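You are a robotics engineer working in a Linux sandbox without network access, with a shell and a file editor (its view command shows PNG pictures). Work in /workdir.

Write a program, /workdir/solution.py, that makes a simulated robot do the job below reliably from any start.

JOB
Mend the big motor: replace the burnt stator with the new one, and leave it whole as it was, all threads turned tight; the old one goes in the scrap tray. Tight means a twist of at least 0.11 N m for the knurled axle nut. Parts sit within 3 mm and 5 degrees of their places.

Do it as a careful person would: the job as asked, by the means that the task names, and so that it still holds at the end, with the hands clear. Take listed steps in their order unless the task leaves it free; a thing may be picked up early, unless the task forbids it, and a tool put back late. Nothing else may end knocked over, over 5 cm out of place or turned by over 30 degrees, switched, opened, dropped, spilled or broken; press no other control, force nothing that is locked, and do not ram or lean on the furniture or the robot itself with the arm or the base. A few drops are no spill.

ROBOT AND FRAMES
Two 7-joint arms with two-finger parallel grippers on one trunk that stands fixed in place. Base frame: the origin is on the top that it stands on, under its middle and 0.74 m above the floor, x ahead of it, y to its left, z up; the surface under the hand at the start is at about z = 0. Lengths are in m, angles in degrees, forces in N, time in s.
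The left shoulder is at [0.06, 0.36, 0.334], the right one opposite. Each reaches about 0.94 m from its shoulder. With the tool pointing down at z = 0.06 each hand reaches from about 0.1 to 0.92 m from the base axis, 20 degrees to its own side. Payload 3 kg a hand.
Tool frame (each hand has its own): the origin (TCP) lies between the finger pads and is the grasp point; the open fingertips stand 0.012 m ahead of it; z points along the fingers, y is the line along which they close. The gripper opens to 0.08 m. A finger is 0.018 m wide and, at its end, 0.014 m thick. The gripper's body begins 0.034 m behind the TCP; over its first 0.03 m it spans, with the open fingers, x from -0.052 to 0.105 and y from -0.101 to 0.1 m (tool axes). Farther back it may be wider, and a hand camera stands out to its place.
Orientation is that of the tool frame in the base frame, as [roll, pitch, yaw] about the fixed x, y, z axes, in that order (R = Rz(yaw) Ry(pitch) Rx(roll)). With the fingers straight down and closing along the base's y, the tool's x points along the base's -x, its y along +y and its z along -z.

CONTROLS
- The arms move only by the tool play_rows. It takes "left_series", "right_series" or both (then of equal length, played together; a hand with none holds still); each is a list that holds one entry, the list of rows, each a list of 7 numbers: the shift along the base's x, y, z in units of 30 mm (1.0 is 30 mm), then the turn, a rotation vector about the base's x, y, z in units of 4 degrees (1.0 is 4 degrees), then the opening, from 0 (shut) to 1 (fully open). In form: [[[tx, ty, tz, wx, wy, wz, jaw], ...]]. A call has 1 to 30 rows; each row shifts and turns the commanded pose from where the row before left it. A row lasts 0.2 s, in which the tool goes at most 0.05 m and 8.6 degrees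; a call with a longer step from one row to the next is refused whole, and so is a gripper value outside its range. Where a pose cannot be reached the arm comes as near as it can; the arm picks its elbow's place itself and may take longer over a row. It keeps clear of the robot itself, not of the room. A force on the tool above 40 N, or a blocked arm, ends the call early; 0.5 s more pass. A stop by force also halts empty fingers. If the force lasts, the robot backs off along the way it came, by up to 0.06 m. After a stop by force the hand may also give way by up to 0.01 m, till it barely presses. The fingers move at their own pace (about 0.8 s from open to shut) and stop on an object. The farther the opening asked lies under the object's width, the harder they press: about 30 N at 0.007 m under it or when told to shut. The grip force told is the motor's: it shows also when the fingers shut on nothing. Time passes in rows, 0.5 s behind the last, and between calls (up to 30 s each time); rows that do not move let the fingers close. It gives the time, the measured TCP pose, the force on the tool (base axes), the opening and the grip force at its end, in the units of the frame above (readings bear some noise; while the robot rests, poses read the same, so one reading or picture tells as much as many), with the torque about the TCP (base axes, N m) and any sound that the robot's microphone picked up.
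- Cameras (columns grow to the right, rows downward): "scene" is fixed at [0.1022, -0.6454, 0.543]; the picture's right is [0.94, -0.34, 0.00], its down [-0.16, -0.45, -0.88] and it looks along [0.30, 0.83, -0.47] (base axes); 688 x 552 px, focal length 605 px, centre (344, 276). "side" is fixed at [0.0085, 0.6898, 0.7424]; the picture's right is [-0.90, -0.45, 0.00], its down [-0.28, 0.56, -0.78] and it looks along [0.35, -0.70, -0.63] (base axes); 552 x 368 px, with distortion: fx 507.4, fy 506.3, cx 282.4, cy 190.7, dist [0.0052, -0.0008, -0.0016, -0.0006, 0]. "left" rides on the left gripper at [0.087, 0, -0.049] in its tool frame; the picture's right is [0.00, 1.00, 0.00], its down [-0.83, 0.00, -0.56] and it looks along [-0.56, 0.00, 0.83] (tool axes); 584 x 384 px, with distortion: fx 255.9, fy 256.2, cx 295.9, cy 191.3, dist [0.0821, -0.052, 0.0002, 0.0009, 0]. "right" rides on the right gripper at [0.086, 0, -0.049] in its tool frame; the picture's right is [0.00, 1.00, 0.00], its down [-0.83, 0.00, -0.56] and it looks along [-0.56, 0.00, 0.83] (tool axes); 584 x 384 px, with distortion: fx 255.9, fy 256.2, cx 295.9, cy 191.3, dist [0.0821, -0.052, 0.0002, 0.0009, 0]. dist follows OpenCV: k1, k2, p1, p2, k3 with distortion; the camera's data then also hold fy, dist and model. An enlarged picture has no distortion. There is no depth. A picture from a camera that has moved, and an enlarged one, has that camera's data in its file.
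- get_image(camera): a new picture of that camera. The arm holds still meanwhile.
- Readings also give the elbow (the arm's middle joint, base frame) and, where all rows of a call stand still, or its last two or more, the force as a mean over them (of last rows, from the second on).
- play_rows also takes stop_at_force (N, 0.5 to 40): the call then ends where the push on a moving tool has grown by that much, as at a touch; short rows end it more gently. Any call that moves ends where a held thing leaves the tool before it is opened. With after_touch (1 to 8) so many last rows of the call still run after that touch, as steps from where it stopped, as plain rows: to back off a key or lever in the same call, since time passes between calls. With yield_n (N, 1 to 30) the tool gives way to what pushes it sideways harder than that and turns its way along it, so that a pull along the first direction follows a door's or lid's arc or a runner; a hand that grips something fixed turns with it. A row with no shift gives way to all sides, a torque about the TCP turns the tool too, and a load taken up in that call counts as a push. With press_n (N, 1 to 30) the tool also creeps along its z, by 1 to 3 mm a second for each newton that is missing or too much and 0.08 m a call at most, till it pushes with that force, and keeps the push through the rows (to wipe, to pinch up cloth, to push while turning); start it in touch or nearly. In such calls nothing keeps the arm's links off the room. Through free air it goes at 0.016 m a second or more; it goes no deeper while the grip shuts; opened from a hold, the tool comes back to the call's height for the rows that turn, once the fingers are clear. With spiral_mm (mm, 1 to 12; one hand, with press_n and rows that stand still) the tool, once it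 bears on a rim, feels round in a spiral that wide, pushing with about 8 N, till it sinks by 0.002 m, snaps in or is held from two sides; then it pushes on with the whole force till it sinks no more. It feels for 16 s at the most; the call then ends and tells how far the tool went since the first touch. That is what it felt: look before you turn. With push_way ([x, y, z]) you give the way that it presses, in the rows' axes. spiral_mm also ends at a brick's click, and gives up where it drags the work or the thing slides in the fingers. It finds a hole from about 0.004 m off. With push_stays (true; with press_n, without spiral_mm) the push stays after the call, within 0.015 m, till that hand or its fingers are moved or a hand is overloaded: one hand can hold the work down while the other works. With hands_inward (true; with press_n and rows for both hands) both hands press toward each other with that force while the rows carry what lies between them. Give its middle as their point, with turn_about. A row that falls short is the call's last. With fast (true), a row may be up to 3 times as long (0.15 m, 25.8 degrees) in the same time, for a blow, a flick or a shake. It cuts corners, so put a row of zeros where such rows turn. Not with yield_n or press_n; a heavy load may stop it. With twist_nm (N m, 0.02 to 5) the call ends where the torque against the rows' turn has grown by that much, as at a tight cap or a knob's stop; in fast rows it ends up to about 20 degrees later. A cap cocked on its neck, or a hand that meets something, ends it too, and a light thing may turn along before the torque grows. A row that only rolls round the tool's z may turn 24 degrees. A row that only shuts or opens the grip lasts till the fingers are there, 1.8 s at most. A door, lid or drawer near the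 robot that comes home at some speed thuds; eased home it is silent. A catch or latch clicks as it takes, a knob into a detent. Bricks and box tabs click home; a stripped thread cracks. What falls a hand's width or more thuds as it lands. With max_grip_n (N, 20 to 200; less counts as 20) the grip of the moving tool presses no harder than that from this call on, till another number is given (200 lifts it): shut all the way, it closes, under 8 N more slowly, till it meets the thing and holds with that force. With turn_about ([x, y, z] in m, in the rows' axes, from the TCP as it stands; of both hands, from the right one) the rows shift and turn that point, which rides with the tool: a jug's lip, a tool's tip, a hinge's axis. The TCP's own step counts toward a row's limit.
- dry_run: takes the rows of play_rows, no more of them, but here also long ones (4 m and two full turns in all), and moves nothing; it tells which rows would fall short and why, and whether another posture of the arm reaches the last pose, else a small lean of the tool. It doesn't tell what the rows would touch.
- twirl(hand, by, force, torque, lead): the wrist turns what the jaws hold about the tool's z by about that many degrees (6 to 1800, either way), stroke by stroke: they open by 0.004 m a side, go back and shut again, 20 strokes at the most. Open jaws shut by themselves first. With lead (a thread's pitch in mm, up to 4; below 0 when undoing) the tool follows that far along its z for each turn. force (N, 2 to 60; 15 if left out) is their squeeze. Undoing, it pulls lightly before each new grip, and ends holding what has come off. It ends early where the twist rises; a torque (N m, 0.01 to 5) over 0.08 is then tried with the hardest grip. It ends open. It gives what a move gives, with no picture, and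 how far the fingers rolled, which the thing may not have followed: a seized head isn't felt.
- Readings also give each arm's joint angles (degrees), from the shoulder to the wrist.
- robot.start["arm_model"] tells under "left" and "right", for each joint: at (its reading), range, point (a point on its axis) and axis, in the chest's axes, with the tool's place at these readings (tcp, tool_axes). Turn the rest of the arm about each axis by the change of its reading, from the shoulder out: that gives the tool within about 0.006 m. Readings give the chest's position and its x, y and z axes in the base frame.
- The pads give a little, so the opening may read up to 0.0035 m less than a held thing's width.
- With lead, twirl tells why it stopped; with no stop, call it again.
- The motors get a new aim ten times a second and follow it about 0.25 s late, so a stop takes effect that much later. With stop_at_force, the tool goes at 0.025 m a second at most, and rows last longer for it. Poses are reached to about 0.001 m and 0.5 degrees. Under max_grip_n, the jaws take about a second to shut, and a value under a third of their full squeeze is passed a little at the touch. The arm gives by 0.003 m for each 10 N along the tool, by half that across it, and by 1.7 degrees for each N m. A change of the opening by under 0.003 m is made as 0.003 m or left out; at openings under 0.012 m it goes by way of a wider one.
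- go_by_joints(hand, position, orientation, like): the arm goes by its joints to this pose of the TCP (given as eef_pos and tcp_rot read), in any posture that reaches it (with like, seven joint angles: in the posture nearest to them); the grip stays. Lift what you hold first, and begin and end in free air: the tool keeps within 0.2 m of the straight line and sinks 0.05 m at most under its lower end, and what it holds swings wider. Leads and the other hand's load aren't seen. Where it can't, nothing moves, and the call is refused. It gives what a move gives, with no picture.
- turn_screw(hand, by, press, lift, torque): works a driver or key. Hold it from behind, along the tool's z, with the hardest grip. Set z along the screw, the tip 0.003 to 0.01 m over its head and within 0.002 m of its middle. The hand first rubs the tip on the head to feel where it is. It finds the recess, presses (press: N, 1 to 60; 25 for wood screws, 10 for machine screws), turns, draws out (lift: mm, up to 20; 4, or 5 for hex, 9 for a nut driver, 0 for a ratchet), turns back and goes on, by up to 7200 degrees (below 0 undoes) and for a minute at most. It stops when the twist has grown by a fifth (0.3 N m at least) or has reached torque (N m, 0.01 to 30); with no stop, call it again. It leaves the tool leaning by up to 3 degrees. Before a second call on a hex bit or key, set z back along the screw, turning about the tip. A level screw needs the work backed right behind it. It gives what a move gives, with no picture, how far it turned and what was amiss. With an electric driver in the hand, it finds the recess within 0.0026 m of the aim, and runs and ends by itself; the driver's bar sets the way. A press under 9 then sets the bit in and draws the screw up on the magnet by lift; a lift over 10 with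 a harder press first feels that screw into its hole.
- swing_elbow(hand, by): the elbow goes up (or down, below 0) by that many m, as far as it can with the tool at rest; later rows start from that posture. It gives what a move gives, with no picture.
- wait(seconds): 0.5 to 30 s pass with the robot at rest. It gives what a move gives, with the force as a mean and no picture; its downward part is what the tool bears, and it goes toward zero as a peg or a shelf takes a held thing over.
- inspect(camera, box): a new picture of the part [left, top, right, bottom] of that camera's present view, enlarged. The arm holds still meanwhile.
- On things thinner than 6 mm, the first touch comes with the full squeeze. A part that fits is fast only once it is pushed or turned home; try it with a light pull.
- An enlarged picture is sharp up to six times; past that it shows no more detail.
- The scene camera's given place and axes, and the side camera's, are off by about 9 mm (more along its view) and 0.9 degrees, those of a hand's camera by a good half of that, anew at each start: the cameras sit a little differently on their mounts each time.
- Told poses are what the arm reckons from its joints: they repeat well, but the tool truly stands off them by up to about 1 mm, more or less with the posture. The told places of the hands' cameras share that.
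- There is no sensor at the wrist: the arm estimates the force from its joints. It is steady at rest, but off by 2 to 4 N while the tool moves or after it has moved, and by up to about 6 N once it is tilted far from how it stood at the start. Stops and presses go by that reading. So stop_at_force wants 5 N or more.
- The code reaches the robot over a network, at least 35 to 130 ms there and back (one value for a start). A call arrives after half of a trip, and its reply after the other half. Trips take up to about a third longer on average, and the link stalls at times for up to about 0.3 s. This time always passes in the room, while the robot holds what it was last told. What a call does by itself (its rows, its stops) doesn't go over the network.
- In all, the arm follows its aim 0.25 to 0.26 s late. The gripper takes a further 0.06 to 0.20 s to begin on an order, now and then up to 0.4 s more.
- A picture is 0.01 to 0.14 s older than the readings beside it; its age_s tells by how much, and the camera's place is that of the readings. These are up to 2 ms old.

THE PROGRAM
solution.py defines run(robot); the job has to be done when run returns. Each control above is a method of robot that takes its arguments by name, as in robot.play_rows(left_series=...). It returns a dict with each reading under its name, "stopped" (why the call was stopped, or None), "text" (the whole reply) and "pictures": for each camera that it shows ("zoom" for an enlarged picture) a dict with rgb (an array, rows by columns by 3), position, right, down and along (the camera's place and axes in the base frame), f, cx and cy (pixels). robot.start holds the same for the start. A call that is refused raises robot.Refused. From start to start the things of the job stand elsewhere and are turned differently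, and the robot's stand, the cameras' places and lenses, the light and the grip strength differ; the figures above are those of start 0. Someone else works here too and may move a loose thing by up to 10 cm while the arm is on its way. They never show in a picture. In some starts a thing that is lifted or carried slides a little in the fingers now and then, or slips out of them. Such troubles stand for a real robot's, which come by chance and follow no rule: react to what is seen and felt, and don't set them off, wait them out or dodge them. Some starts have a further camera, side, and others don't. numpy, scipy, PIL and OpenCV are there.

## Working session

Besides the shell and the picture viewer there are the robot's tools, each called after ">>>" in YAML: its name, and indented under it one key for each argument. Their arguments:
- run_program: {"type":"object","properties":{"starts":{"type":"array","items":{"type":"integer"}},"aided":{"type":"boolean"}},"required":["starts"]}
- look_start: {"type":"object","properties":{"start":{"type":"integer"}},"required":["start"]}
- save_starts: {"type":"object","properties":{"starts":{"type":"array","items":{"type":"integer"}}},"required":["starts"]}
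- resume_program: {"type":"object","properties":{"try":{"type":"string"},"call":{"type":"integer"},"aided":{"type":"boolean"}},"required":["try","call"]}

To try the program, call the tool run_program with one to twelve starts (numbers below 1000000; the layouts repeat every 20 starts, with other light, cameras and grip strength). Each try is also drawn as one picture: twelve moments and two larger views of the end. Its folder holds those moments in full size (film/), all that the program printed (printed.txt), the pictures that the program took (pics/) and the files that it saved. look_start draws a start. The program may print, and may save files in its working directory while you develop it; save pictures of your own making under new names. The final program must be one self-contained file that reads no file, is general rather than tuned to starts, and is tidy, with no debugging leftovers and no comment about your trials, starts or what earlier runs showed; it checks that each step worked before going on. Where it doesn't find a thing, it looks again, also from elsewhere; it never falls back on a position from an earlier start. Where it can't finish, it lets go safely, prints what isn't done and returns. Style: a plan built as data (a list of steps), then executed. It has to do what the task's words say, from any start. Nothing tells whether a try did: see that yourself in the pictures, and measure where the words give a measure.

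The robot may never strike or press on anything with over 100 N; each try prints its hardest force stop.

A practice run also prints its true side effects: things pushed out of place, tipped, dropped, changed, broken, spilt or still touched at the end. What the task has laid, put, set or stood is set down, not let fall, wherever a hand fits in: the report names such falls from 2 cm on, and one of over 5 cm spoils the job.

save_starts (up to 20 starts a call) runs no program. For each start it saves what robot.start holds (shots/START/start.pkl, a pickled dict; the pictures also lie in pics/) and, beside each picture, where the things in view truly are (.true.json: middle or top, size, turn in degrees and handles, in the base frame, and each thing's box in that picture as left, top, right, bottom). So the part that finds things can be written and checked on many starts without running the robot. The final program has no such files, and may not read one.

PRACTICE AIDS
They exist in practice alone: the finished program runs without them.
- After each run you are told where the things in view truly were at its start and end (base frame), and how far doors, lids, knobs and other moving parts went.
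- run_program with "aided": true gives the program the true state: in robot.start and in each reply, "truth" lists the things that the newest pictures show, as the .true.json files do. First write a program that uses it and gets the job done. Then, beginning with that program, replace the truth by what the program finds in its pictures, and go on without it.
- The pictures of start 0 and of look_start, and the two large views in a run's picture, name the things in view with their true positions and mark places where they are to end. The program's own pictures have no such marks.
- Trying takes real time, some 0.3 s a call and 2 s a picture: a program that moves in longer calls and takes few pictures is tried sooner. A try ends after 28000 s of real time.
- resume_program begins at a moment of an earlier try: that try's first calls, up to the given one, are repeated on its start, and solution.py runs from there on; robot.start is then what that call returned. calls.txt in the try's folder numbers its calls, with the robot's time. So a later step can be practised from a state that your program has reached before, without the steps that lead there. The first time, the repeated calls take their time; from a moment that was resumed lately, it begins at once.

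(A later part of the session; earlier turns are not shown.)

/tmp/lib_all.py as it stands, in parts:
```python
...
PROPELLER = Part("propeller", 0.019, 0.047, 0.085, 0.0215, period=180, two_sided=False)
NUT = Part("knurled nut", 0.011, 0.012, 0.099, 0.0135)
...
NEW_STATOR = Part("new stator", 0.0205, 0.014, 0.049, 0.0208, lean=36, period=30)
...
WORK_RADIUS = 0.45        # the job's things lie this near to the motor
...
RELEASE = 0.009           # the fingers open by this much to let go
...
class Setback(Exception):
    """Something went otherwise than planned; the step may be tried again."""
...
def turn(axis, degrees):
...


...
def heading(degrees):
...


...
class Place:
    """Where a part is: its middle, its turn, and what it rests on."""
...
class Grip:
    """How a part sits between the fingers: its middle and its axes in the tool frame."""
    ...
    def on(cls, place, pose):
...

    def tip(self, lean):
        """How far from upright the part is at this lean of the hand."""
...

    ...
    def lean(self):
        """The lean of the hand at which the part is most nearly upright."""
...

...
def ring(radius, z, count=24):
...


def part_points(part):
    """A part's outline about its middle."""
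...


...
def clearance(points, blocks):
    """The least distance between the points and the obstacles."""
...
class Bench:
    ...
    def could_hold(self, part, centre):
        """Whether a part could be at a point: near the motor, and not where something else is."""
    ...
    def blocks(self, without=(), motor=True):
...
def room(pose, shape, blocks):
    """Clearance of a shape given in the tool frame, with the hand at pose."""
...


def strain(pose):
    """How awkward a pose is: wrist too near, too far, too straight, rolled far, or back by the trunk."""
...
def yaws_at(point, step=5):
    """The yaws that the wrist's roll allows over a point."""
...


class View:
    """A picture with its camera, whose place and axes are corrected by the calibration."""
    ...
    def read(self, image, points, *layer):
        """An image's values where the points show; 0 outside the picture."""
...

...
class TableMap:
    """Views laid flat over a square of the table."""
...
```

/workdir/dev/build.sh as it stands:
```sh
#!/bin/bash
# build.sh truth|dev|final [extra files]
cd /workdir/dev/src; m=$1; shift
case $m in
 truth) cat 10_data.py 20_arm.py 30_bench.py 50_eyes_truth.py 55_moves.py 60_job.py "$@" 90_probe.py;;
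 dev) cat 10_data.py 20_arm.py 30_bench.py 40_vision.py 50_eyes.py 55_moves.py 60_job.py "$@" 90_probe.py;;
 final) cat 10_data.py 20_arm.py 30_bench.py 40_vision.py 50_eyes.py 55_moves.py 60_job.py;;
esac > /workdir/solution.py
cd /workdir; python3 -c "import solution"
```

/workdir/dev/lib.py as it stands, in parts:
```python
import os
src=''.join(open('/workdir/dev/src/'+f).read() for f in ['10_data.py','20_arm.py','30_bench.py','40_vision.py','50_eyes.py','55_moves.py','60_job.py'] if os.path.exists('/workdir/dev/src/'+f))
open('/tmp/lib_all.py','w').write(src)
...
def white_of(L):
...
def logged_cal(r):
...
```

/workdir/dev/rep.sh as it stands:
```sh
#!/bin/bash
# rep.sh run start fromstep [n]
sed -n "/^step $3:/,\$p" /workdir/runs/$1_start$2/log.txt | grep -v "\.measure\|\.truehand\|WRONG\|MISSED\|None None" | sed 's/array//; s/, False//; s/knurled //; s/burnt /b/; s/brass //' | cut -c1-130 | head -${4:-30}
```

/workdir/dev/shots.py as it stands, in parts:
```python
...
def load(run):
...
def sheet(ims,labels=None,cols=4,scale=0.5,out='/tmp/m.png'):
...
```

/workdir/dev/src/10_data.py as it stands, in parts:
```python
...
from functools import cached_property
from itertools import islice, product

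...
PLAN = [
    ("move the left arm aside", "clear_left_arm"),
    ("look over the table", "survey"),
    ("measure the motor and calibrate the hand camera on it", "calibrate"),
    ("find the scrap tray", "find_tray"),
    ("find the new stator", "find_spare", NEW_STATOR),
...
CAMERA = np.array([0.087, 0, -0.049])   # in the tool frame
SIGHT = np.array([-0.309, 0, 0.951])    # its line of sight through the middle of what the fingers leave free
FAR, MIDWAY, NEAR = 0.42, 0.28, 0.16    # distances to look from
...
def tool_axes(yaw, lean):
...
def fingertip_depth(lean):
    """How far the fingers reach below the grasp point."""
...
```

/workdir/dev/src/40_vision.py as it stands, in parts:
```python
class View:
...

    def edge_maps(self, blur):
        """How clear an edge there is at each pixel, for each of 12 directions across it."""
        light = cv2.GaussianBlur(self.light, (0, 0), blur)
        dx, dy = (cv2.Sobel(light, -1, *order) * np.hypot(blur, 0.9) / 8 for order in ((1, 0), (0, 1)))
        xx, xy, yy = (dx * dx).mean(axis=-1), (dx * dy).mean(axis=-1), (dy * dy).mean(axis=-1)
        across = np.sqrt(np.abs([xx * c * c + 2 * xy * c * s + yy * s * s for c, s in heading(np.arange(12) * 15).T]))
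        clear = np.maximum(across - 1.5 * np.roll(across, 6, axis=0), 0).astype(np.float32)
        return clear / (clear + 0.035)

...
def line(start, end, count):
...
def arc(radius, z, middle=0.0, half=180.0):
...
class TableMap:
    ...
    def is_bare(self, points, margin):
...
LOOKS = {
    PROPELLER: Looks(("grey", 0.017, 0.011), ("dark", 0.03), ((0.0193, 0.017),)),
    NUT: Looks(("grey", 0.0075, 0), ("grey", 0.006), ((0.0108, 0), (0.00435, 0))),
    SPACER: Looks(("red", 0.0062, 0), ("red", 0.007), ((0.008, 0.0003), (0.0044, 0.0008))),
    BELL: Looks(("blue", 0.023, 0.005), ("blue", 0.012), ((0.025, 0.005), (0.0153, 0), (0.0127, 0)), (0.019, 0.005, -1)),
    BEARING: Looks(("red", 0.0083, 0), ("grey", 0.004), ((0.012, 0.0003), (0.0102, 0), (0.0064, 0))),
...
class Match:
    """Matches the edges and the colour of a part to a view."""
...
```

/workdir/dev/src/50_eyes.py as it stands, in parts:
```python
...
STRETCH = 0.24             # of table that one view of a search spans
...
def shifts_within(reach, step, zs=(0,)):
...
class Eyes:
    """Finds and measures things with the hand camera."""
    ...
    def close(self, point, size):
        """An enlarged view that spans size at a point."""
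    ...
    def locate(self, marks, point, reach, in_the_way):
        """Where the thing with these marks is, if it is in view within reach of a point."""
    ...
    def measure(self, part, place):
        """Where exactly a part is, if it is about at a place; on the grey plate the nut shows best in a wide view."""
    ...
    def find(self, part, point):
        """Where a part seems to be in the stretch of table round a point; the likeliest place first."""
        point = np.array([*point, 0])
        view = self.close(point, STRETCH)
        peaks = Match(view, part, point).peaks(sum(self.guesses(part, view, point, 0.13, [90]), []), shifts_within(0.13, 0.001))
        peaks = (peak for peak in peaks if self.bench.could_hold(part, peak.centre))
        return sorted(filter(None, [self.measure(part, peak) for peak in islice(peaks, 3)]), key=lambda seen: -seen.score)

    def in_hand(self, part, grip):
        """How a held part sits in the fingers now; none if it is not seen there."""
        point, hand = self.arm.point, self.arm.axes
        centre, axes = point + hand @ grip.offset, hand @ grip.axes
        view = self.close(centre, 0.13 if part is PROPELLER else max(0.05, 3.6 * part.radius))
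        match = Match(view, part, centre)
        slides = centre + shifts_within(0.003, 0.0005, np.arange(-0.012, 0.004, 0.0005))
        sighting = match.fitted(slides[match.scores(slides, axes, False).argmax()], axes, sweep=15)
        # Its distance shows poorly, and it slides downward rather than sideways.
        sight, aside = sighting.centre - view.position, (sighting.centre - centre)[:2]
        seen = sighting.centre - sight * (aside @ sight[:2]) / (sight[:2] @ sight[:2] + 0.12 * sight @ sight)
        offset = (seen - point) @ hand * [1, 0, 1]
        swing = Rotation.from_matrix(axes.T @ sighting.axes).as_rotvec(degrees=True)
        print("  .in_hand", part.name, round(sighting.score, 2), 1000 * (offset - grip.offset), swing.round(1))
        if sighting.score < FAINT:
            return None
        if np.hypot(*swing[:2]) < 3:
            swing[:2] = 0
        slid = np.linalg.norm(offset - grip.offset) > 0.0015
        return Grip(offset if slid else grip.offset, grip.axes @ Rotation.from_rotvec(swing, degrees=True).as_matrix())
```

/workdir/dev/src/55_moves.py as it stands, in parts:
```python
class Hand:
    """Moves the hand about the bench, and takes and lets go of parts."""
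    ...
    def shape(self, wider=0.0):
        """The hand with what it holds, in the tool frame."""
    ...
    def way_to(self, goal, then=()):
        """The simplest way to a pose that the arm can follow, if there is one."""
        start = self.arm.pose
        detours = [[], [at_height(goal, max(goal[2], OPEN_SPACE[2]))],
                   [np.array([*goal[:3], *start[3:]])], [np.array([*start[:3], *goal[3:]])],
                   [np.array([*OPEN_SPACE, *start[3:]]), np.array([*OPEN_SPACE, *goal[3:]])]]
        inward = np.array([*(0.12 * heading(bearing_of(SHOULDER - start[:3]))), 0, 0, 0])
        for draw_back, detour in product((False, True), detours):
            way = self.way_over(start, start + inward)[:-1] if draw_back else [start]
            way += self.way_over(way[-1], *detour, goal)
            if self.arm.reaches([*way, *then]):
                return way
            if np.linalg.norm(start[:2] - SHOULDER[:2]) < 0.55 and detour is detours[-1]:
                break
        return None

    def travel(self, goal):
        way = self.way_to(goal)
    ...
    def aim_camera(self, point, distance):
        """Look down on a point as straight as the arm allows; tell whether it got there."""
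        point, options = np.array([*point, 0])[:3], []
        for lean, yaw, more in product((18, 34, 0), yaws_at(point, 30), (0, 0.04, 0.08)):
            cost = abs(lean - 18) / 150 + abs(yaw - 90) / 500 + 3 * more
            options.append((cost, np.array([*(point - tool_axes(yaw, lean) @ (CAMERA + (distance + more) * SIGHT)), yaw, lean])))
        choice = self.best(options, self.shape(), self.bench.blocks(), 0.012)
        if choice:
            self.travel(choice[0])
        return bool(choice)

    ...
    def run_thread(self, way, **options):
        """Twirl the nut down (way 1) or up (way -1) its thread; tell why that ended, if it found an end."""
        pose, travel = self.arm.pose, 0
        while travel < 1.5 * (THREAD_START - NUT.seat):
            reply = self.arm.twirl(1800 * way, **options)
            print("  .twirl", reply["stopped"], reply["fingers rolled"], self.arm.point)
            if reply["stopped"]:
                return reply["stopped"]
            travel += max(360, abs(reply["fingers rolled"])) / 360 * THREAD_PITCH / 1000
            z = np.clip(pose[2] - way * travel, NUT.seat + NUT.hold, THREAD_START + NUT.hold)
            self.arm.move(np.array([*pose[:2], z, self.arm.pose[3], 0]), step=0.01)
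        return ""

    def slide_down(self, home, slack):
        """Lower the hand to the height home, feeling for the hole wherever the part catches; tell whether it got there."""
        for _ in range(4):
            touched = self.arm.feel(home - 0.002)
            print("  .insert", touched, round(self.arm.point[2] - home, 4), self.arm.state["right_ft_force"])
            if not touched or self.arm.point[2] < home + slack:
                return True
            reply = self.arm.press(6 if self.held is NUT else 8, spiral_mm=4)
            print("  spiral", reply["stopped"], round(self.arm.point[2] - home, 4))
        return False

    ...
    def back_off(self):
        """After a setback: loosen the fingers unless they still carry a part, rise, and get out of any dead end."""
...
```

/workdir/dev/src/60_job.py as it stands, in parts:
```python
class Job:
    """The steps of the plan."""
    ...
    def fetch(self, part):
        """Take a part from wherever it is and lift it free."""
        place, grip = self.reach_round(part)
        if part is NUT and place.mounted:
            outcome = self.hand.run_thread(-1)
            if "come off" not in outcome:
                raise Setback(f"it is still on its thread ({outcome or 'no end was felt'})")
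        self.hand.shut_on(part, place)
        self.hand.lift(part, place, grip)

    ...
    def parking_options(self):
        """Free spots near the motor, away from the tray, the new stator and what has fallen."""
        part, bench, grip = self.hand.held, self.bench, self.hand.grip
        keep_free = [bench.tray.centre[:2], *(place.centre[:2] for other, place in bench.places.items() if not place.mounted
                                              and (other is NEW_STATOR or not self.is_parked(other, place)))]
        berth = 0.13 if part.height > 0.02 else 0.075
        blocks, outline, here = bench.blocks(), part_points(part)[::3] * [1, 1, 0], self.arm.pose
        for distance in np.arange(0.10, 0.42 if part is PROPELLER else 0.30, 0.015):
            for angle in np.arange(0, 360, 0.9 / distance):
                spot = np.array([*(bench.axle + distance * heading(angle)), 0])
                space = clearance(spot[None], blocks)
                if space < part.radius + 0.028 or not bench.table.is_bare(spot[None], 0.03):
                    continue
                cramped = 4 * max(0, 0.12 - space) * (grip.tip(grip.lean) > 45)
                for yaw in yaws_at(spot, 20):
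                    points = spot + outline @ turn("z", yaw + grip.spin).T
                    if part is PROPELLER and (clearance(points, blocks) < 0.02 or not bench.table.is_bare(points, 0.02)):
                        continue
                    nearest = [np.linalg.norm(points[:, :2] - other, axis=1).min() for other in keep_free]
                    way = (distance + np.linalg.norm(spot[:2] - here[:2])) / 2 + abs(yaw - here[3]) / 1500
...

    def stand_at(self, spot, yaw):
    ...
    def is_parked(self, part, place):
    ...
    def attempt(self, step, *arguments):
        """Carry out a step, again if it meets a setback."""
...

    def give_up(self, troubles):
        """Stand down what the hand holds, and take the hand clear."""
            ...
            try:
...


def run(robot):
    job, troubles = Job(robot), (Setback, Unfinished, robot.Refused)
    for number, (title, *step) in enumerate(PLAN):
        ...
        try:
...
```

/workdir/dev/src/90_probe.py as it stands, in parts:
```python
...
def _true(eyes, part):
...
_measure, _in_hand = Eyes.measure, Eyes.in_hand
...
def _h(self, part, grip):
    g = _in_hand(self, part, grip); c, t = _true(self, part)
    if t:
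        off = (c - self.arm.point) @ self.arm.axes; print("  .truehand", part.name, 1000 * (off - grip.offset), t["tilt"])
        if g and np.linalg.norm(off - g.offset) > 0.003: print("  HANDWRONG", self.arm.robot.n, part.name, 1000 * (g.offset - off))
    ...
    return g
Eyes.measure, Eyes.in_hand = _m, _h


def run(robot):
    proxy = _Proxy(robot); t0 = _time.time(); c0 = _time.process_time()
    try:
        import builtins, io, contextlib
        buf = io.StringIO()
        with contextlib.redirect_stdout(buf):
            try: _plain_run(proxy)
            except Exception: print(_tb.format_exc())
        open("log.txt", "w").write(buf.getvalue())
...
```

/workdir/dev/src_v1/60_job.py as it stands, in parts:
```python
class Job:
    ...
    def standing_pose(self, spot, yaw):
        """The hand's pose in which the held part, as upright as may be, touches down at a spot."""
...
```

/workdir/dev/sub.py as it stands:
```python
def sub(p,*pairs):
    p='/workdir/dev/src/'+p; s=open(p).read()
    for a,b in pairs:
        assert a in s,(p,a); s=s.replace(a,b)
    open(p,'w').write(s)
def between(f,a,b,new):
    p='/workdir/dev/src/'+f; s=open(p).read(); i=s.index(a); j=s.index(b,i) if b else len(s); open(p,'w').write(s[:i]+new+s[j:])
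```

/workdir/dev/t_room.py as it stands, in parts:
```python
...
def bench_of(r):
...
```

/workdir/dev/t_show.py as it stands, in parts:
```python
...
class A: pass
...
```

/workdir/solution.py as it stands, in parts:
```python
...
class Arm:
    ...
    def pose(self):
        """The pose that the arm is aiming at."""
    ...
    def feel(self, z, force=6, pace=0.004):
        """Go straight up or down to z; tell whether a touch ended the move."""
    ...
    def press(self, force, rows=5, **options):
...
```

```bash
cd /workdir/dev; python3 - <<'E'
from sub import *
sub('60_job.py',
('''            outcome = self.hand.run_thread(-1)
            if "come off" not in outcome:
                raise Setback(f"it is still on its thread ({outcome or 'no end was felt'})")
''','''            self.hand.run_thread(-1)
'''),
('''                cramped = 4 * max(0, 0.12 - space) * (grip.tip(grip.lean) > 45)
''','''                # A part that is left on its side has to be taken again at another lean.
                cramped = (grip.tip(grip.lean) > 45) * (3 * max(0, 0.11 - space) + 3 * strain(np.array([*spot, 90, 0])))
'''))
sub('55_moves.py',('''        return ""

    def slide_down''','''        return None

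    def slide_down'''))
E
cat > t_park.py <<'E'
from t_room import *
import re
for r in sys.argv[1:]:
    b=bench_of(r); L=load(r); cal=logged_cal(r); white=white_of(L)
    b.table=TableMap([View(s['pic'],cal,white) for s in L if 'survey' in s['path'][:4]],(0.35,0.05),0.6,0.004)
    j=Job.__new__(Job); j.bench=b; j.arm=A(); pl=b.places.pop(NUT); j.arm.pose=np.array([*pl.centre,200,-20]); j.hand=Hand(j.arm,b); j.hand.held=NUT; j.arm.gap=.021
    j.hand.grip=Grip.on(Place(pl.centre,200,180),np.array([*pl.centre[:2],0.0155,200,-20]))
    O=list(j.parking_options()); shape=j.hand.shape(RELEASE); B=b.blocks()
    S=sorted(O,key=lambda o:o[0]+strain(o[1])); out=[]
    for o in S:
        if room(o[1],shape,B)>.008:
            out.append(o)
            if len(out)>40: break
    print(r,'axle',b.axle,[(round(o[0]+strain(o[1]),2),o[2][:2].round(2).tolist(),int(o[1][3])) for o in out[::13]])
E
./build.sh dev x_drop2.py; python3 t_park.py 038_start46 038_start54 038_start57 037_start62 037_start66 037_start68
```

```text
038_start46 axle [0.191  0.1775] [(np.float64(1.15), [0.2, -0.12], 200), (np.float64(1.71), [0.27, 0.36], 100), (np.float64(1.76), [0.31, 0.4], 140), (np.float64(1.81), [0.31, 0.4], 100)]
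038_start54 axle [0.191  0.2275] [(np.float64(0.66), [0.23, 0.12], 240), (np.float64(1.15), [0.05, 0.07], 20), (np.float64(1.95), [-0.0, 0.09], 120), (np.float64(2.19), [-0.05, 0.12], 120)]
038_start57 axle [0.291  0.2775] [(np.float64(0.46), [0.42, 0.01], 180), (np.float64(0.61), [0.35, 0.02], -40), (np.float64(0.65), [0.22, 0.17], 180), (np.float64(0.76), [0.18, 0.14], 160)]
037_start62 axle [0.291  0.2275] [(np.float64(0.61), [0.5, 0.02], -40), (np.float64(0.75), [0.2, -0.0], 20), (np.float64(0.86), [0.18, 0.0], -20), (np.float64(0.96), [0.27, -0.07], 200)]
037_start66 axle [0.191  0.1775] [(np.float64(1.15), [0.21, -0.12], 200), (np.float64(1.63), [0.27, 0.36], 100), (np.float64(1.68), [0.32, 0.38], 80), (np.float64(1.74), [0.29, 0.39], 100)]
037_start68 axle [0.241  0.2275] [(np.float64(0.94), [0.09, 0.14], 40), (np.float64(1.2), [0.38, 0.36], 120), (np.float64(1.3), [0.38, 0.36], 40), (np.float64(1.38), [0.07, 0.15], 160)]
```

```bash
cd /workdir/dev; python3 - <<'E'
from sub import *
between('60_job.py','    def parking_options(self):','    def stand_at(','''    def parking_options(self):
        """Free spots near the motor, away from the tray, the new stator and what has fallen."""
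        part, bench, grip = self.hand.held, self.bench, self.hand.grip
        keep_free = [bench.tray.centre[:2]]
        keep_free += [place.centre[:2] for other, place in bench.places.items()
                      if not place.mounted and (other is NEW_STATOR or not self.is_parked(other, place))]
        berth = 0.13 if part.height > 0.02 else 0.075
        blocks, outline, here = bench.blocks(), part_points(part)[::3] * [1, 1, 0], self.arm.pose
        for distance in np.arange(0.10, WORK_RADIUS - 0.03, 0.015):
            for angle in np.arange(0, 360, 0.9 / distance):
                spot = np.array([*(bench.axle + distance * heading(angle)), 0])
                space, bare = clearance(spot[None], blocks), bench.table.bare_round(spot[None])
                if space < part.radius + 0.028 or bare < 0.03:
                    continue
                cost = (distance + np.linalg.norm(spot[:2] - here[:2])) / 2
                if grip.tip(grip.lean) > 45:
                    # A part that is left on its side has to be taken again, at another lean.
                    cost += 3 * max(0, 0.11 - min(space, bare)) + 3 * strain(np.array([*spot, 90, 0]))
                for yaw in yaws_at(spot, 20):
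                    points = spot + outline @ turn("z", yaw + grip.spin).T
                    if part is PROPELLER and min(clearance(points, blocks), bench.table.bare_round(points)) < 0.02:
                        continue
                    gaps = [np.linalg.norm(points[:, :2] - other, axis=1).min() for other in keep_free]
                    crowding = 2 * sum(max(0, berth - gap) for gap in gaps)
                    yield cost + crowding + abs(yaw - here[3]) / 1500, self.hand.standing_pose(spot, yaw), spot

''')
between('40_vision.py','    def is_bare(self','\n\n@dataclass(frozen=True)\nclass Looks','''    def bare_round(self, points):
        """How far round all of the points the table was seen to be bare."""
        cells = np.rint((points - self.cells[0, 0])[:, :2] / self.cell).astype(int).clip(0, len(self.cells) - 1)
        return self.bare[tuple(cells.T)].min()
''')
E
grep -n is_bare src/*.py; sed -i 's/round(o\[0\]+strain(o\[1\]),2)/round(float(o[0]+strain(o[1])),2)/' t_park.py; ./build.sh dev x_drop2.py; time python3 t_park.py 038_start46 038_start54 038_start57 037_start62 037_start66 037_start68
```

```text
src/50_eyes_truth.py:36:    def is_bare(s, points, margin): return points[:, 0].min() > s.axle[0] - 0.3
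038_start46 axle [0.191  0.1775] [(1.02, [0.13, -0.16], 80), (1.2, [0.18, -0.12], 200), (1.32, [0.11, -0.18], 20), (1.45, [0.08, -0.16], 20)]
038_start54 axle [0.191  0.2275] [(0.51, [0.51, -0.03], 160), (0.7, [0.55, 0.02], 200), (0.76, [0.51, -0.01], 220), (0.79, [0.51, -0.03], 220)]
038_start57 axle [0.291  0.2775] [(0.42, [0.39, -0.03], 180), (0.47, [0.41, -0.01], 180), (0.49, [0.42, -0.08], 120), (0.51, [0.41, -0.1], 120)]
037_start62 axle [0.291  0.2275] [(0.44, [0.55, -0.04], 160), (0.48, [0.53, -0.1], 160), (0.49, [0.49, -0.12], 140), (0.51, [0.57, -0.02], 180)]
037_start66 axle [0.191  0.1775] [(1.16, [0.21, -0.12], 200), (1.32, [0.16, -0.13], 200), (1.45, [0.09, -0.16], 20), (1.58, [0.07, -0.11], 0)]
037_start68 axle [0.241  0.2275] [(0.86, [0.34, -0.18], 100), (0.94, [0.31, -0.18], 80), (1.0, [0.3, -0.18], 140), (1.05, [0.29, -0.14], 180)]
real	0m24.260s
user	0m24.158s
sys	0m0.292s
```

```bash
cd /workdir/dev; grep -n "def logged_cal" -A6 lib.py; python3 - <<'E'
import re
from sub import *
for f in ('50_eyes.py','55_moves.py','60_job.py'):
    p='/workdir/dev/src/'+f; L=open(p).read().split('\n')
    L=[l for l in L if not re.match(r'\s*print\("  (\.|spiral)',l)]
    open(p,'w').write('\n'.join(L))
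sub('55_moves.py',('''            reply = self.arm.press(6 if''','''            self.arm.press(6 if'''))
sub('90_probe.py',('''Eyes.measure, Eyes.in_hand = _m, _h
''','''Eyes.measure, Eyes.in_hand = _m, _h
_survey, _fit_motor, _best_match = Eyes.survey, Eyes.fit_motor, Eyes.best_match
_fits = []
def _s(self):
    if _fits:
        v, share = max(_fits, key=lambda f: f[1]); print("  .calibrate", 6, share, v, *(f"{f[1]:.2f}" for f in _fits)); _fits.clear()
    m = _survey(self); print("  .survey", 1, self.bench.leaflet, self.bench.tray, m, self.bench.table.far_edge); return m
def _f(self, *a): r = _fit_motor(self, *a); _fits.append(r); return r
def _b(self, part, *a): p = _best_match(self, part, *a); print("  .measure", part.name, p and round(float(p.score), 2)); return p
Eyes.survey, Eyes.fit_motor, Eyes.best_match = _s, _f, _b
'''),
('''    g = _in_hand(self, part, grip); c, t = _true(self, part)
''','''    g = _in_hand(self, part, grip); c, t = _true(self, part)
    print("  .in_hand", part.name, g and (1000 * (g.offset - grip.offset), round(g.tip(part.lean), 1)))
'''))
E
./build.sh final; awk 'length>120{print FILENAME": "FNR": "length}' ../solution.py | wc -l; awk 'length>120{print FNR": "$0}' ../solution.py; python3 -m pyflakes ../solution.py 2>&1 | head; wc ../solution.py
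```

```text
17:def logged_cal(r):
18-    import re
19-    for l in list(open(f"/workdir/runs/{r}/log.txt"))[::-1]:
20-        if '.calibrate' in l and '[' in l: return np.array(l.split('[')[1].split(']')[0].split(),float)[4:]
12
91: MOTOR_VIEWS = [(0.26, 90, 0), (0.15, 0, 0), (0.15, 90, 0), (0.15, 180, 0), (0.19, 180, 30), (0.19, 90, 30)]  # z, yaw, lean
542:         return dict(table=table, motor=~table & ~warm, grey=grey, dark=value < np.where(grey, 150, 55), red=warm, not_red=~warm,
544:                     brown=(value < 150) & (reddish > 0) & (bluish < 0.02) & ~warm, glare=self.picture["rgb"].min(axis=-1) > 230,
680:     BELL: Looks(("blue", 0.023, 0.005), ("blue", 0.012), ((0.025, 0.005), (0.0153, 0), (0.0127, 0)), (0.019, 0.005, -1)),
703:     tooth = np.vstack([line([0.0125, -0.0013, z], [0.0165, -0.0013, z], 2), line([0.0125, 0.0013, z], [0.0165, 0.0013, z], 2),
1036:         peaks = Match(view, part, point).peaks(sum(self.guesses(part, view, point, 0.13, [90]), []), shifts_within(0.13, 0.001))
1038:         return sorted(filter(None, [self.measure(part, peak) for peak in islice(peaks, 3)]), key=lambda seen: -seen.score)
1138:             options.append((cost, np.array([*(point - tool_axes(yaw, lean) @ (CAMERA + (distance + more) * SIGHT)), yaw, lean])))
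1150:             askew = {yaw + more: 0.2 * bool(more) for yaw in snapped(yaws, square, period) for more in range(-30, 31, 15)}
1226:         """Lower the hand to the height home, feeling for the hole wherever the part catches; tell whether it got there."""
1311:             rough = self.hand.aim_camera(point, FAR) and self.eyes.locate(marks, np.array(point), 0.14, self.hand.shape())
1576:         table, marks = self.bench.table, [(LOOKS[part].face[0], ring(0.018, part.height, 12)), ("table", ring(0.035, 0, 12))]
python3.13: No module named pyflakes
 1645  9802 83608 ../solution.py
```

```bash
cd /workdir/dev; python3 - <<'E'
from sub import *
sub('10_data.py',
('''MOTOR_VIEWS = [(0.26, 90, 0), (0.15, 0, 0), (0.15, 90, 0), (0.15, 180, 0), (0.19, 180, 30), (0.19, 90, 30)]  # z, yaw, lean
''','''MOTOR_VIEWS = [(0.26, 90, 0), (0.15, 0, 0), (0.15, 90, 0),      # z, yaw, lean
               (0.15, 180, 0), (0.19, 180, 30), (0.19, 90, 30)]
'''))
between('40_vision.py','        return dict(table=table','    def edge_maps','''        return {"table": table, "motor": ~table & ~warm, "grey": grey, "red": warm, "not_red": ~warm,
                "dark": value < np.where(grey, 150, 55),
                "green": (reddish < -0.1) & (bluish < -0.04),
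                "yellow": ~warm & (bluish < -0.17) & (reddish > -0.1),
                "brown": ~warm & (value < 150) & (reddish > 0) & (bluish < 0.02),
                "blue": (bluish - reddish > 0.55) & (value > 60),
                "near_blue": ndimage.maximum_filter(deep_blue, 45),
                "glare": self.picture["rgb"].min(axis=-1) > 230}

''')
sub('40_vision.py',
('''((0.025, 0.005), (0.0153, 0), (0.0127, 0)), (0.019, 0.005, -1)),''','''((0.025, 0.005), (0.0153, 0), (0.0127, 0)),
                dotted=(0.019, 0.005, -1)),'''),
('''    tooth = np.vstack([line([0.0125, -0.0013, z], [0.0165, -0.0013, z], 2), line([0.0125, 0.0013, z], [0.0165, 0.0013, z], 2),
                       line([0.0183, -0.0028, z], [0.0183, 0.0028, z], 2), arc(0.0104, z, 15, 5)])
''','''    flanks = [line([0.0125, y, z], [0.0165, y, z], 2) for y in (-0.0013, 0.0013)]
    tooth = np.vstack([*flanks, line([0.0183, -0.0028, z], [0.0183, 0.0028, z], 2), arc(0.0104, z, 15, 5)])
'''))
between('50_eyes.py','''        point = np.array([*point, 0])
        view = self.close(point, STRETCH)''','    def in_hand','''        point, reach = np.array([*point, 0]), 0.13
        view = self.close(point, STRETCH)
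        guesses = list(chain(*self.guesses(part, view, point, reach, [90])))
        peaks = Match(view, part, point).peaks(guesses, shifts_within(reach, 0.001))
        peaks = (peak for peak in peaks if self.bench.could_hold(part, peak.centre))
        found = [self.measure(part, peak) for peak in islice(peaks, 3)]
        return sorted(filter(None, found), key=lambda seen: -seen.score)

''')
sub('10_data.py',('import islice, product','import chain, islice, product'))
sub('55_moves.py',
('''            cost = abs(lean - 18) / 150 + abs(yaw - 90) / 500 + 3 * more
            options.append((cost, np.array([*(point - tool_axes(yaw, lean) @ (CAMERA + (distance + more) * SIGHT)), yaw, lean])))
''','''            stand = point - tool_axes(yaw, lean) @ (CAMERA + (distance + more) * SIGHT)
            options.append((abs(lean - 18) / 150 + abs(yaw - 90) / 500 + 3 * more, np.array([*stand, yaw, lean])))
'''),
('''            askew = {yaw + more: 0.2 * bool(more) for yaw in snapped(yaws, square, period) for more in range(-30, 31, 15)}
''','''            askew = {yaw + more: 0.2 * bool(more)
                     for yaw in snapped(yaws, square, period) for more in range(-30, 31, 15)}
'''),
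('''"""Lower the hand to the height home, feeling for the hole wherever the part catches; tell whether it got there."""''',
 '''"""Lower the hand to home, feeling for the hole wherever the part catches; tell whether it got there."""'''))
sub('60_job.py',
('''            rough = self.hand.aim_camera(point, FAR) and self.eyes.locate(marks, np.array(point), 0.14, self.hand.shape())
''','''            aimed = self.hand.aim_camera(point, FAR)
            rough = aimed and self.eyes.locate(marks, np.array(point), 0.14, self.hand.shape())
'''),
('''        table, marks = self.bench.table, [(LOOKS[part].face[0], ring(0.018, part.height, 12)), ("table", ring(0.035, 0, 12))]
''','''        table = self.bench.table
        marks = [(LOOKS[part].face[0], ring(0.018, part.height, 12)), ("table", ring(0.035, 0, 12))]
'''))
between('60_job.py','    def give_up(self',None,'''    def let_down(self):
        """Lower the held part onto whatever is under it, and let go."""
        self.arm.feel(fingertip_depth(self.arm.pose[4]), force=5)
        self.arm.held_gap = None
        self.hand.back_off()

    def give_up(self):
        """Stand down what the hand holds, and take the hand clear."""
        for step in ("park", "let_down", "withdraw"):
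            try:
                if self.hand.held or step == "withdraw":
                    self.attempt(step)
            except Exception as trouble:
                print(f"could not {step.replace('_', ' ')}: {trouble}")


def run(robot):
    job = Job(robot)
    for number, (title, *step) in enumerate(PLAN):
        print(f"step {number + 1}: {title}")
        try:
            job.attempt(*step)
        except Exception as trouble:
            print(f"stopped: {trouble!r}")
            job.give_up()
            print("not done: " + "; ".join(title for title, *_ in PLAN[number:]))
            return
    print("done: the motor is whole again with the new stator, and the burnt one is in the tray")
''')
sub('90_probe.py',('''def run(robot):
    proxy''','''_give_up = Job.give_up
def _g(self):
    import sys
    if not isinstance(sys.exc_info()[1], (Setback, Unfinished)): print(_tb.format_exc())
    _give_up(self)
Job.give_up = _g


def run(robot):
    proxy'''))
E
./build.sh final; awk 'length>120{print FNR": "$0}' ../solution.py; cat > unused.py <<'E'
import ast,re,collections
s=open('/workdir/solution.py').read(); t=ast.parse(s); words=collections.Counter(re.findall(r'\w+',s))
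for n in ast.walk(t):
    if isinstance(n,(ast.FunctionDef,ast.ClassDef)) and words[n.name]<2: print('def',n.name)
    if isinstance(n,ast.alias) and words[(n.asname or n.name)]<2: print('import',n.name)
    if isinstance(n,ast.FunctionDef):
        loads={x.id for x in ast.walk(n) if isinstance(x,ast.Name) and isinstance(x.ctx,ast.Load)}
        for x in ast.walk(n):
            if isinstance(x,ast.Name) and isinstance(x.ctx,ast.Store) and x.id not in loads and x.id!='_': print('local',n.name,x.id)
        for a in n.args.args:
            if a.arg not in loads and a.arg not in('self','cls','_'): print('arg',n.name,a.arg)
for n in t.body:
    if isinstance(n,ast.Assign):
        for x in ast.walk(n):
            if isinstance(x,ast.Name) and isinstance(x.ctx,ast.Store) and words[x.id]<2: print('const',x.id)
for a in set(re.findall(r'self\.(\w+) =',s)):
    if len(re.findall(r'\.'+a+r'\b',s))<2: print('attr',a)
E
python3 unused.py; ./build.sh dev
```

```text
def run
arg is_in_tray part
```

>>> run_program:
  starts: [70,71,72,73,74,75,76,77,78,79,80,86]
  aided: true

```text
start 70: the program ran to its end; ended at 853 s after 441 calls; force stops 0; side effects: none; picture: runs/040_start70/film.png
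truly, at the start (base frame, m): new stator middle [0.197, 0.014, 0.007], turned 17.0 degrees; motor bell middle [0.241, 0.128, 0.07], turned -90.0 degrees; large black propeller middle [0.241, 0.127, 0.108], turned -90.0 degrees; lift scrap top [0.339, -0.14, 0.004], turned -79.0 degrees; motor leaflet middle [0.52, 0.211, 0.133], turned -81.0 degrees; scrap tray middle [0.339, -0.14, 0.014], turned -79.0 degrees
truly, at the end (base frame, m): new stator middle [0.241, 0.127, 0.056], turned 120.0 degrees; motor bell middle [0.241, 0.128, 0.07], turned -90.0 degrees; large black propeller middle [0.241, 0.128, 0.108], turned -90.0 degrees; burnt stator middle [0.34, -0.14, 0.011], turned -148.0 degrees; lift scrap top [0.339, -0.14, 0.004], turned -79.0 degrees; scrap tray middle [0.339, -0.14, 0.014], turned -79.0 degrees; motor leaflet middle [0.52, 0.211, 0.133], turned -81.0 degrees; main board middle [0.276, -0.443, 0.019], turned -2.0 degrees
calls 441, pictures 78, real 367 s, cpu 30 s

start 71: the program ran to its end; ended at 853 s after 438 calls; force stops 0; side effects: none; picture: runs/040_start71/film.png
truly, at the start (base frame, m): new stator middle [0.112, -0.069, 0.007], turned 47.0 degrees; motor bell middle [0.241, 0.128, 0.07], turned -90.0 degrees; large black propeller middle [0.241, 0.128, 0.108], turned -90.0 degrees; lift scrap top [0.223, -0.124, 0.004], turned -87.0 degrees; motor leaflet middle [0.493, 0.248, 0.133], turned -104.0 degrees
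truly, at the end (base frame, m): new stator middle [0.241, 0.128, 0.056], turned 90.0 degrees; motor bell middle [0.241, 0.127, 0.07], turned -60.0 degrees; large black propeller middle [0.241, 0.127, 0.108], turned -90.0 degrees; burnt stator middle [0.225, -0.124, 0.011], turned -157.0 degrees; lift scrap top [0.223, -0.124, 0.004], turned -87.0 degrees; scrap tray middle [0.223, -0.124, 0.014], turned -87.0 degrees; motor leaflet middle [0.493, 0.248, 0.133], turned -104.0 degrees; main board middle [0.276, -0.442, 0.019], turned -2.0 degrees
calls 438, pictures 77, real 372 s, cpu 30 s

start 72: the program ran to its end; ended at 914 s after 461 calls; force stops 0; side effects: none; picture: runs/040_start72/film.png
truly, at the start (base frame, m): new stator middle [0.33, 0.057, 0.007], turned 31.0 degrees; motor bell middle [0.241, 0.178, 0.07], turned -90.0 degrees; large black propeller middle [0.241, 0.178, 0.108], turned -90.0 degrees; lift scrap top [0.268, -0.074, 0.004], turned -132.0 degrees; motor leaflet middle [0.536, 0.159, 0.133], turned -85.0 degrees; scrap tray middle [0.268, -0.074, 0.014], turned -132.0 degrees
truly, at the end (base frame, m): new stator middle [0.241, 0.178, 0.056], turned 30.0 degrees; motor bell middle [0.241, 0.177, 0.07], turned -90.0 degrees; large black propeller middle [0.241, 0.177, 0.108], turned -90.0 degrees; burnt stator middle [0.269, -0.073, 0.011], turned -87.0 degrees; lift scrap top [0.268, -0.074, 0.004], turned -132.0 degrees; scrap tray middle [0.268, -0.074, 0.014], turned -132.0 degrees; motor leaflet middle [0.536, 0.159, 0.133], turned -85.0 degrees
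calls 461, pictures 84, real 414 s, cpu 45 s

start 73: the program ran to its end; ended at 864 s after 440 calls; force stops 0; side effects: none; picture: runs/040_start73/film.png
truly, at the start (base frame, m): new stator middle [0.26, -0.054, 0.007], turned -130.0 degrees; motor bell middle [0.241, 0.128, 0.07], turned -90.0 degrees; large black propeller middle [0.241, 0.127, 0.108], turned -90.0 degrees; lift scrap top [0.232, -0.175, 0.004], turned -113.0 degrees; motor leaflet middle [0.519, 0.175, 0.133], turned -95.0 degrees
truly, at the end (base frame, m): new stator middle [0.241, 0.127, 0.056], turned -90.0 degrees; motor bell middle [0.241, 0.127, 0.07], turned -88.0 degrees; large black propeller middle [0.241, 0.127, 0.108], turned -90.0 degrees; burnt stator middle [0.232, -0.174, 0.011], turned 176.0 degrees; lift scrap top [0.232, -0.175, 0.004], turned -113.0 degrees; scrap tray middle [0.232, -0.175, 0.014], turned -113.0 degrees; main board middle [0.276, -0.443, 0.019], turned -2.0 degrees; motor leaflet middle [0.519, 0.175, 0.133], turned -95.0 degrees
calls 440, pictures 77, real 372 s, cpu 29 s

start 74: the program ran to its end; ended at 907 s after 1100 calls; force stops 0; side effects: none; picture: runs/040_start74/film.png
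truly, at the start (base frame, m): new stator middle [0.186, 0.064, 0.007], turned -61.0 degrees; motor bell middle [0.191, 0.228, 0.07], turned -90.0 degrees; large black propeller middle [0.191, 0.227, 0.108], turned -90.0 degrees; lift scrap top [0.237, -0.051, 0.004], turned -107.0 degrees; motor leaflet middle [0.412, 0.321, 0.133], turned -76.0 degrees
truly, at the end (base frame, m): new stator middle [0.18, 0.132, 0.007], turned -59.0 degrees; brass collar middle [0.191, 0.127, 0.018], turned -60.0 degrees; ball bearing middle [0.286, 0.196, 0.004], turned -160.0 degrees; motor bell middle [0.425, 0.025, 0.02], turned -60.0 degrees; red spacer middle [0.243, 0.125, 0.007], turned -101.0 degrees; knurled axle nut middle [0.13, 0.112, 0.006], turned -116.0 degrees; large black propeller middle [0.338, 0.025, 0.024], turned -80.0 degrees; burnt stator middle [0.238, -0.053, 0.011], turned -108.0 degrees; lift scrap top [0.237, -0.051, 0.004], turned -107.0 degrees; motor leaflet middle [0.412, 0.321, 0.133], turned -76.0 degrees
13 stopped: Unfinished('the new stator is nowhere to be seen')
calls 1100, pictures 78, real 558 s, cpu 84 s

start 75: the program ran to its end; ended at 862 s after 438 calls; force stops 0; side effects: none; picture: runs/040_start75/film.png
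truly, at the start (base frame, m): new stator middle [0.124, -0.051, 0.007], turned 111.0 degrees; motor bell middle [0.291, 0.128, 0.07], turned -90.0 degrees; large black propeller middle [0.291, 0.127, 0.108], turned -90.0 degrees; lift scrap top [0.268, -0.135, 0.004], turned -125.0 degrees; motor leaflet middle [0.547, 0.033, 0.133], turned -74.0 degrees
truly, at the end (base frame, m): new stator middle [0.291, 0.128, 0.056], turned 180.0 degrees; motor bell middle [0.29, 0.127, 0.07], turned -62.0 degrees; large black propeller middle [0.29, 0.127, 0.108], turned -90.0 degrees; burnt stator middle [0.267, -0.136, 0.011], turned -123.0 degrees; lift scrap top [0.268, -0.135, 0.004], turned -125.0 degrees; scrap tray middle [0.268, -0.135, 0.014], turned -125.0 degrees; motor leaflet middle [0.547, 0.033, 0.133], turned -74.0 degrees; main board middle [0.326, -0.443, 0.019], turned -2.0 degrees
calls 438, pictures 77, real 378 s, cpu 30 s

start 76: the program ran to its end; ended at 871 s after 442 calls; force stops 0; side effects: none; picture: runs/040_start76/film.png
truly, at the start (base frame, m): new stator middle [0.295, -0.088, 0.007], turned 84.0 degrees; motor bell middle [0.291, 0.078, 0.07], turned -90.0 degrees; large black propeller middle [0.291, 0.078, 0.108], turned -90.0 degrees; lift scrap top [0.158, -0.134, 0.004], turned -127.0 degrees; motor leaflet middle [0.499, 0.112, 0.133], turned -70.0 degrees
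truly, at the end (base frame, m): new stator middle [0.291, 0.078, 0.056], turned 150.0 degrees; motor bell middle [0.292, 0.077, 0.07], turned -63.0 degrees; large black propeller middle [0.292, 0.077, 0.108], turned -90.0 degrees; burnt stator middle [0.16, -0.136, 0.011], turned -89.0 degrees; lift scrap top [0.158, -0.134, 0.004], turned -127.0 degrees; scrap tray middle [0.158, -0.134, 0.014], turned -127.0 degrees; motor leaflet middle [0.499, 0.112, 0.133], turned -70.0 degrees
calls 442, pictures 76, real 380 s, cpu 28 s

start 77: the program ran to its end; ended at 877 s after 459 calls; force stops 0; side effects: none; picture: runs/040_start77/film.png
truly, at the start (base frame, m): new stator middle [0.124, 0.126, 0.007], turned -16.0 degrees; motor bell middle [0.291, 0.278, 0.07], turned -90.0 degrees; large black propeller middle [0.291, 0.278, 0.108], turned -90.0 degrees; lift scrap top [0.234, 0.033, 0.004], turned 158.0 degrees; motor leaflet middle [0.595, 0.194, 0.133], turned -90.0 degrees
truly, at the end (base frame, m): new stator middle [0.291, 0.278, 0.056], turned -30.0 degrees; motor bell middle [0.291, 0.278, 0.07], turned -59.0 degrees; large black propeller middle [0.291, 0.278, 0.108], turned -90.0 degrees; burnt stator middle [0.236, 0.032, 0.011], turned 0.0 degrees; lift scrap top [0.234, 0.033, 0.004], turned 158.0 degrees; scrap tray middle [0.234, 0.033, 0.014], turned 158.0 degrees; motor leaflet middle [0.595, 0.194, 0.133], turned -90.0 degrees
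calls 459, pictures 80, real 391 s, cpu 42 s

start 78: the program ran to its end; ended at 844 s after 434 calls; force stops 0; side effects: none; picture: runs/040_start78/film.png
truly, at the start (base frame, m): new stator middle [0.252, -0.138, 0.007], turned 165.0 degrees; motor bell middle [0.291, 0.128, 0.07], turned -90.0 degrees; large black propeller middle [0.291, 0.127, 0.108], turned -90.0 degrees; motor leaflet middle [0.583, -0.012, 0.133], turned -91.0 degrees
truly, at the end (base frame, m): new stator middle [0.291, 0.128, 0.056], turned 180.0 degrees; motor bell middle [0.292, 0.128, 0.07], turned -29.0 degrees; large black propeller middle [0.292, 0.128, 0.108], turned -90.0 degrees; burnt stator middle [0.355, -0.025, 0.011], turned -116.0 degrees; lift scrap top [0.355, -0.025, 0.004], turned -27.0 degrees; scrap tray middle [0.355, -0.025, 0.014], turned -27.0 degrees; motor leaflet middle [0.583, -0.012, 0.133], turned -91.0 degrees
calls 434, pictures 77, real 366 s, cpu 32 s

start 79: the program ran to its end; ended at 843 s after 428 calls; force stops 0; side effects: none; picture: runs/040_start79/film.png
truly, at the start (base frame, m): new stator middle [0.331, 0.057, 0.007], turned -137.0 degrees; motor bell middle [0.291, 0.228, 0.07], turned -90.0 degrees; large black propeller middle [0.291, 0.228, 0.108], turned -90.0 degrees; lift scrap top [0.168, -0.025, 0.004], turned -75.0 degrees; motor leaflet middle [0.548, 0.256, 0.133], turned -85.0 degrees
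truly, at the end (base frame, m): new stator middle [0.291, 0.227, 0.056], turned -150.0 degrees; motor bell middle [0.29, 0.228, 0.07], turned -90.0 degrees; large black propeller middle [0.29, 0.228, 0.108], turned -90.0 degrees; burnt stator middle [0.168, -0.026, 0.011], turned -69.0 degrees; lift scrap top [0.168, -0.025, 0.004], turned -75.0 degrees; scrap tray middle [0.168, -0.025, 0.014], turned -75.0 degrees
calls 428, pictures 74, real 365 s, cpu 29 s

start 80: the program ran to its end; ended at 882 s after 456 calls; force stops 0; side effects: none; picture: runs/040_start80/film.png
truly, at the start (base frame, m): new stator middle [0.271, 0.042, 0.007], turned 165.0 degrees; motor bell middle [0.291, 0.178, 0.07], turned -90.0 degrees; large black propeller middle [0.291, 0.177, 0.108], turned -90.0 degrees; lift scrap top [0.259, -0.157, 0.004], turned -65.0 degrees; motor leaflet middle [0.582, 0.191, 0.133], turned -82.0 degrees
truly, at the end (base frame, m): new stator middle [0.291, 0.177, 0.056], turned 180.0 degrees; motor bell middle [0.291, 0.177, 0.07], turned -90.0 degrees; large black propeller middle [0.291, 0.177, 0.108], turned -90.0 degrees; burnt stator middle [0.26, -0.156, 0.011], turned -86.0 degrees; lift scrap top [0.259, -0.157, 0.004], turned -65.0 degrees; scrap tray middle [0.259, -0.157, 0.014], turned -65.0 degrees; main board middle [0.326, -0.393, 0.019], turned -2.0 degrees; motor leaflet middle [0.582, 0.191, 0.133], turned -82.0 degrees
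calls 456, pictures 83, real 381 s, cpu 35 s

start 86: the program ran to its end; ended at 45 s after 60 calls; force stops 0; side effects: none; picture: runs/040_start86/film.png
truly, at the start (base frame, m): new stator middle [0.098, -0.04, 0.007], turned -47.0 degrees; motor bell middle [0.191, 0.178, 0.07], turned -90.0 degrees; large black propeller middle [0.191, 0.178, 0.108], turned -90.0 degrees; lift scrap top [0.225, -0.014, 0.004], turned -84.0 degrees; motor leaflet middle [0.432, 0.133, 0.133], turned -81.0 degrees
truly, at the end (base frame, m): new stator middle [0.098, -0.04, 0.007], turned -47.0 degrees; motor bell middle [0.191, 0.178, 0.07], turned -90.0 degrees; large black propeller middle [0.191, 0.178, 0.108], turned -90.0 degrees; lift scrap top [0.225, -0.014, 0.004], turned -84.0 degrees; motor leaflet middle [0.432, 0.133, 0.133], turned -81.0 degrees; scrap tray middle [0.225, -0.014, 0.014], turned -84.0 degrees
3 stopped: Unfinished('the motor is nowhere to be seen')
calls 60, pictures 13, real 24 s, cpu 2 s
```

```bash
cd /workdir/dev; cat ../runs/040_start86/log.txt | cut -c1-260 | head; python3 - <<'E'
from lib import *
L=load('040_start86'); print([(s['n'],s['path'][2]) for s in L])
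sheet([s['pic']['rgb'] for s in L[:9]],[str(s['n']) for s in L[:9]],3,.7)
E
./rep.sh 040 74 11 16
```

```text
step 1: move the left arm aside
step 2: look over the table
  .survey 1 Place(centre=array([0.338, 0.122, 0.   ]), yaw=8.0, tip=0.0, mounted=False, score=1.0) Place(centre=array([ 0.23 , -0.018,  0.   ]), yaw=-80.0, tip=0.0, mounted=False, score=1.0) [0.194 0.178 0.   ] 0.6520000000000008
step 3: measure the motor and calibrate the hand camera on it
stopped: Unfinished('the motor is nowhere to be seen')
not done: measure the motor and calibrate the hand camera on it; find the scrap tray; find the new stator; pull off the propeller; unscrew the knurled nut; take off the red spacer; take off the bell; take off the bearing; take off the brass collar; put the bur
[(8, 'survey'), (12, 'survey'), (16, 'survey'), (21, 'survey'), (25, 'survey'), (30, 'survey'), (34, 'locate'), (38, 'locate'), (42, 'locate'), (46, 'locate'), (51, 'locate'), (55, 'locate'), (60, 'locate')]
step 11: take off the collar
  .place 215 collar (([0.191 , 0.2267, 0.067 ]), -179, 0, True) ([0.191, 0.228, 0.067], -90.0, 0)
  .in_hand collar (([0., 0., 0.]), np.float64(0.0))
  .place 230 collar (([0.19  , 0.1272, 0.0177]), 1, 0) ([0.19, 0.128, 0.018], -60.0, 0)
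  .place 234 collar (([0.1899, 0.1273, 0.0175]), -1, 0) ([0.19, 0.128, 0.018], -60.0, 0)
  .in_hand collar (([0., 0., 0.]), np.float64(0.0))
  .place 248 collar (([0.1851, 0.1348, 0.004 ]), 5, 0) ([0.191, 0.127, 0.018], -60.0, 0)
step 12: put the bstator in the scrap tray
  .place 253 bstator (([0.191 , 0.2267, 0.056 ]), -180, 0, True) ([0.191, 0.228, 0.056], -90.0, 0)
  .in_hand bstator (([0., 0., 0.]), np.float64(0.0))
  .place 270 bstator (([ 0.238 , -0.0537,  0.011 ]), -198, 0) ([0.238, -0.053, 0.011], -108.0, 0)
step 13: fit the new stator
  .place 274 new stator None ([0.18, 0.132, 0.007], -59.0, 0)
  looking for the new stator
  .place 280 new stator None ([0.18, 0.132, 0.007], -59.0, 0)
  .place 285 new stator None ([0.18, 0.132, 0.007], -59.0, 0)
```

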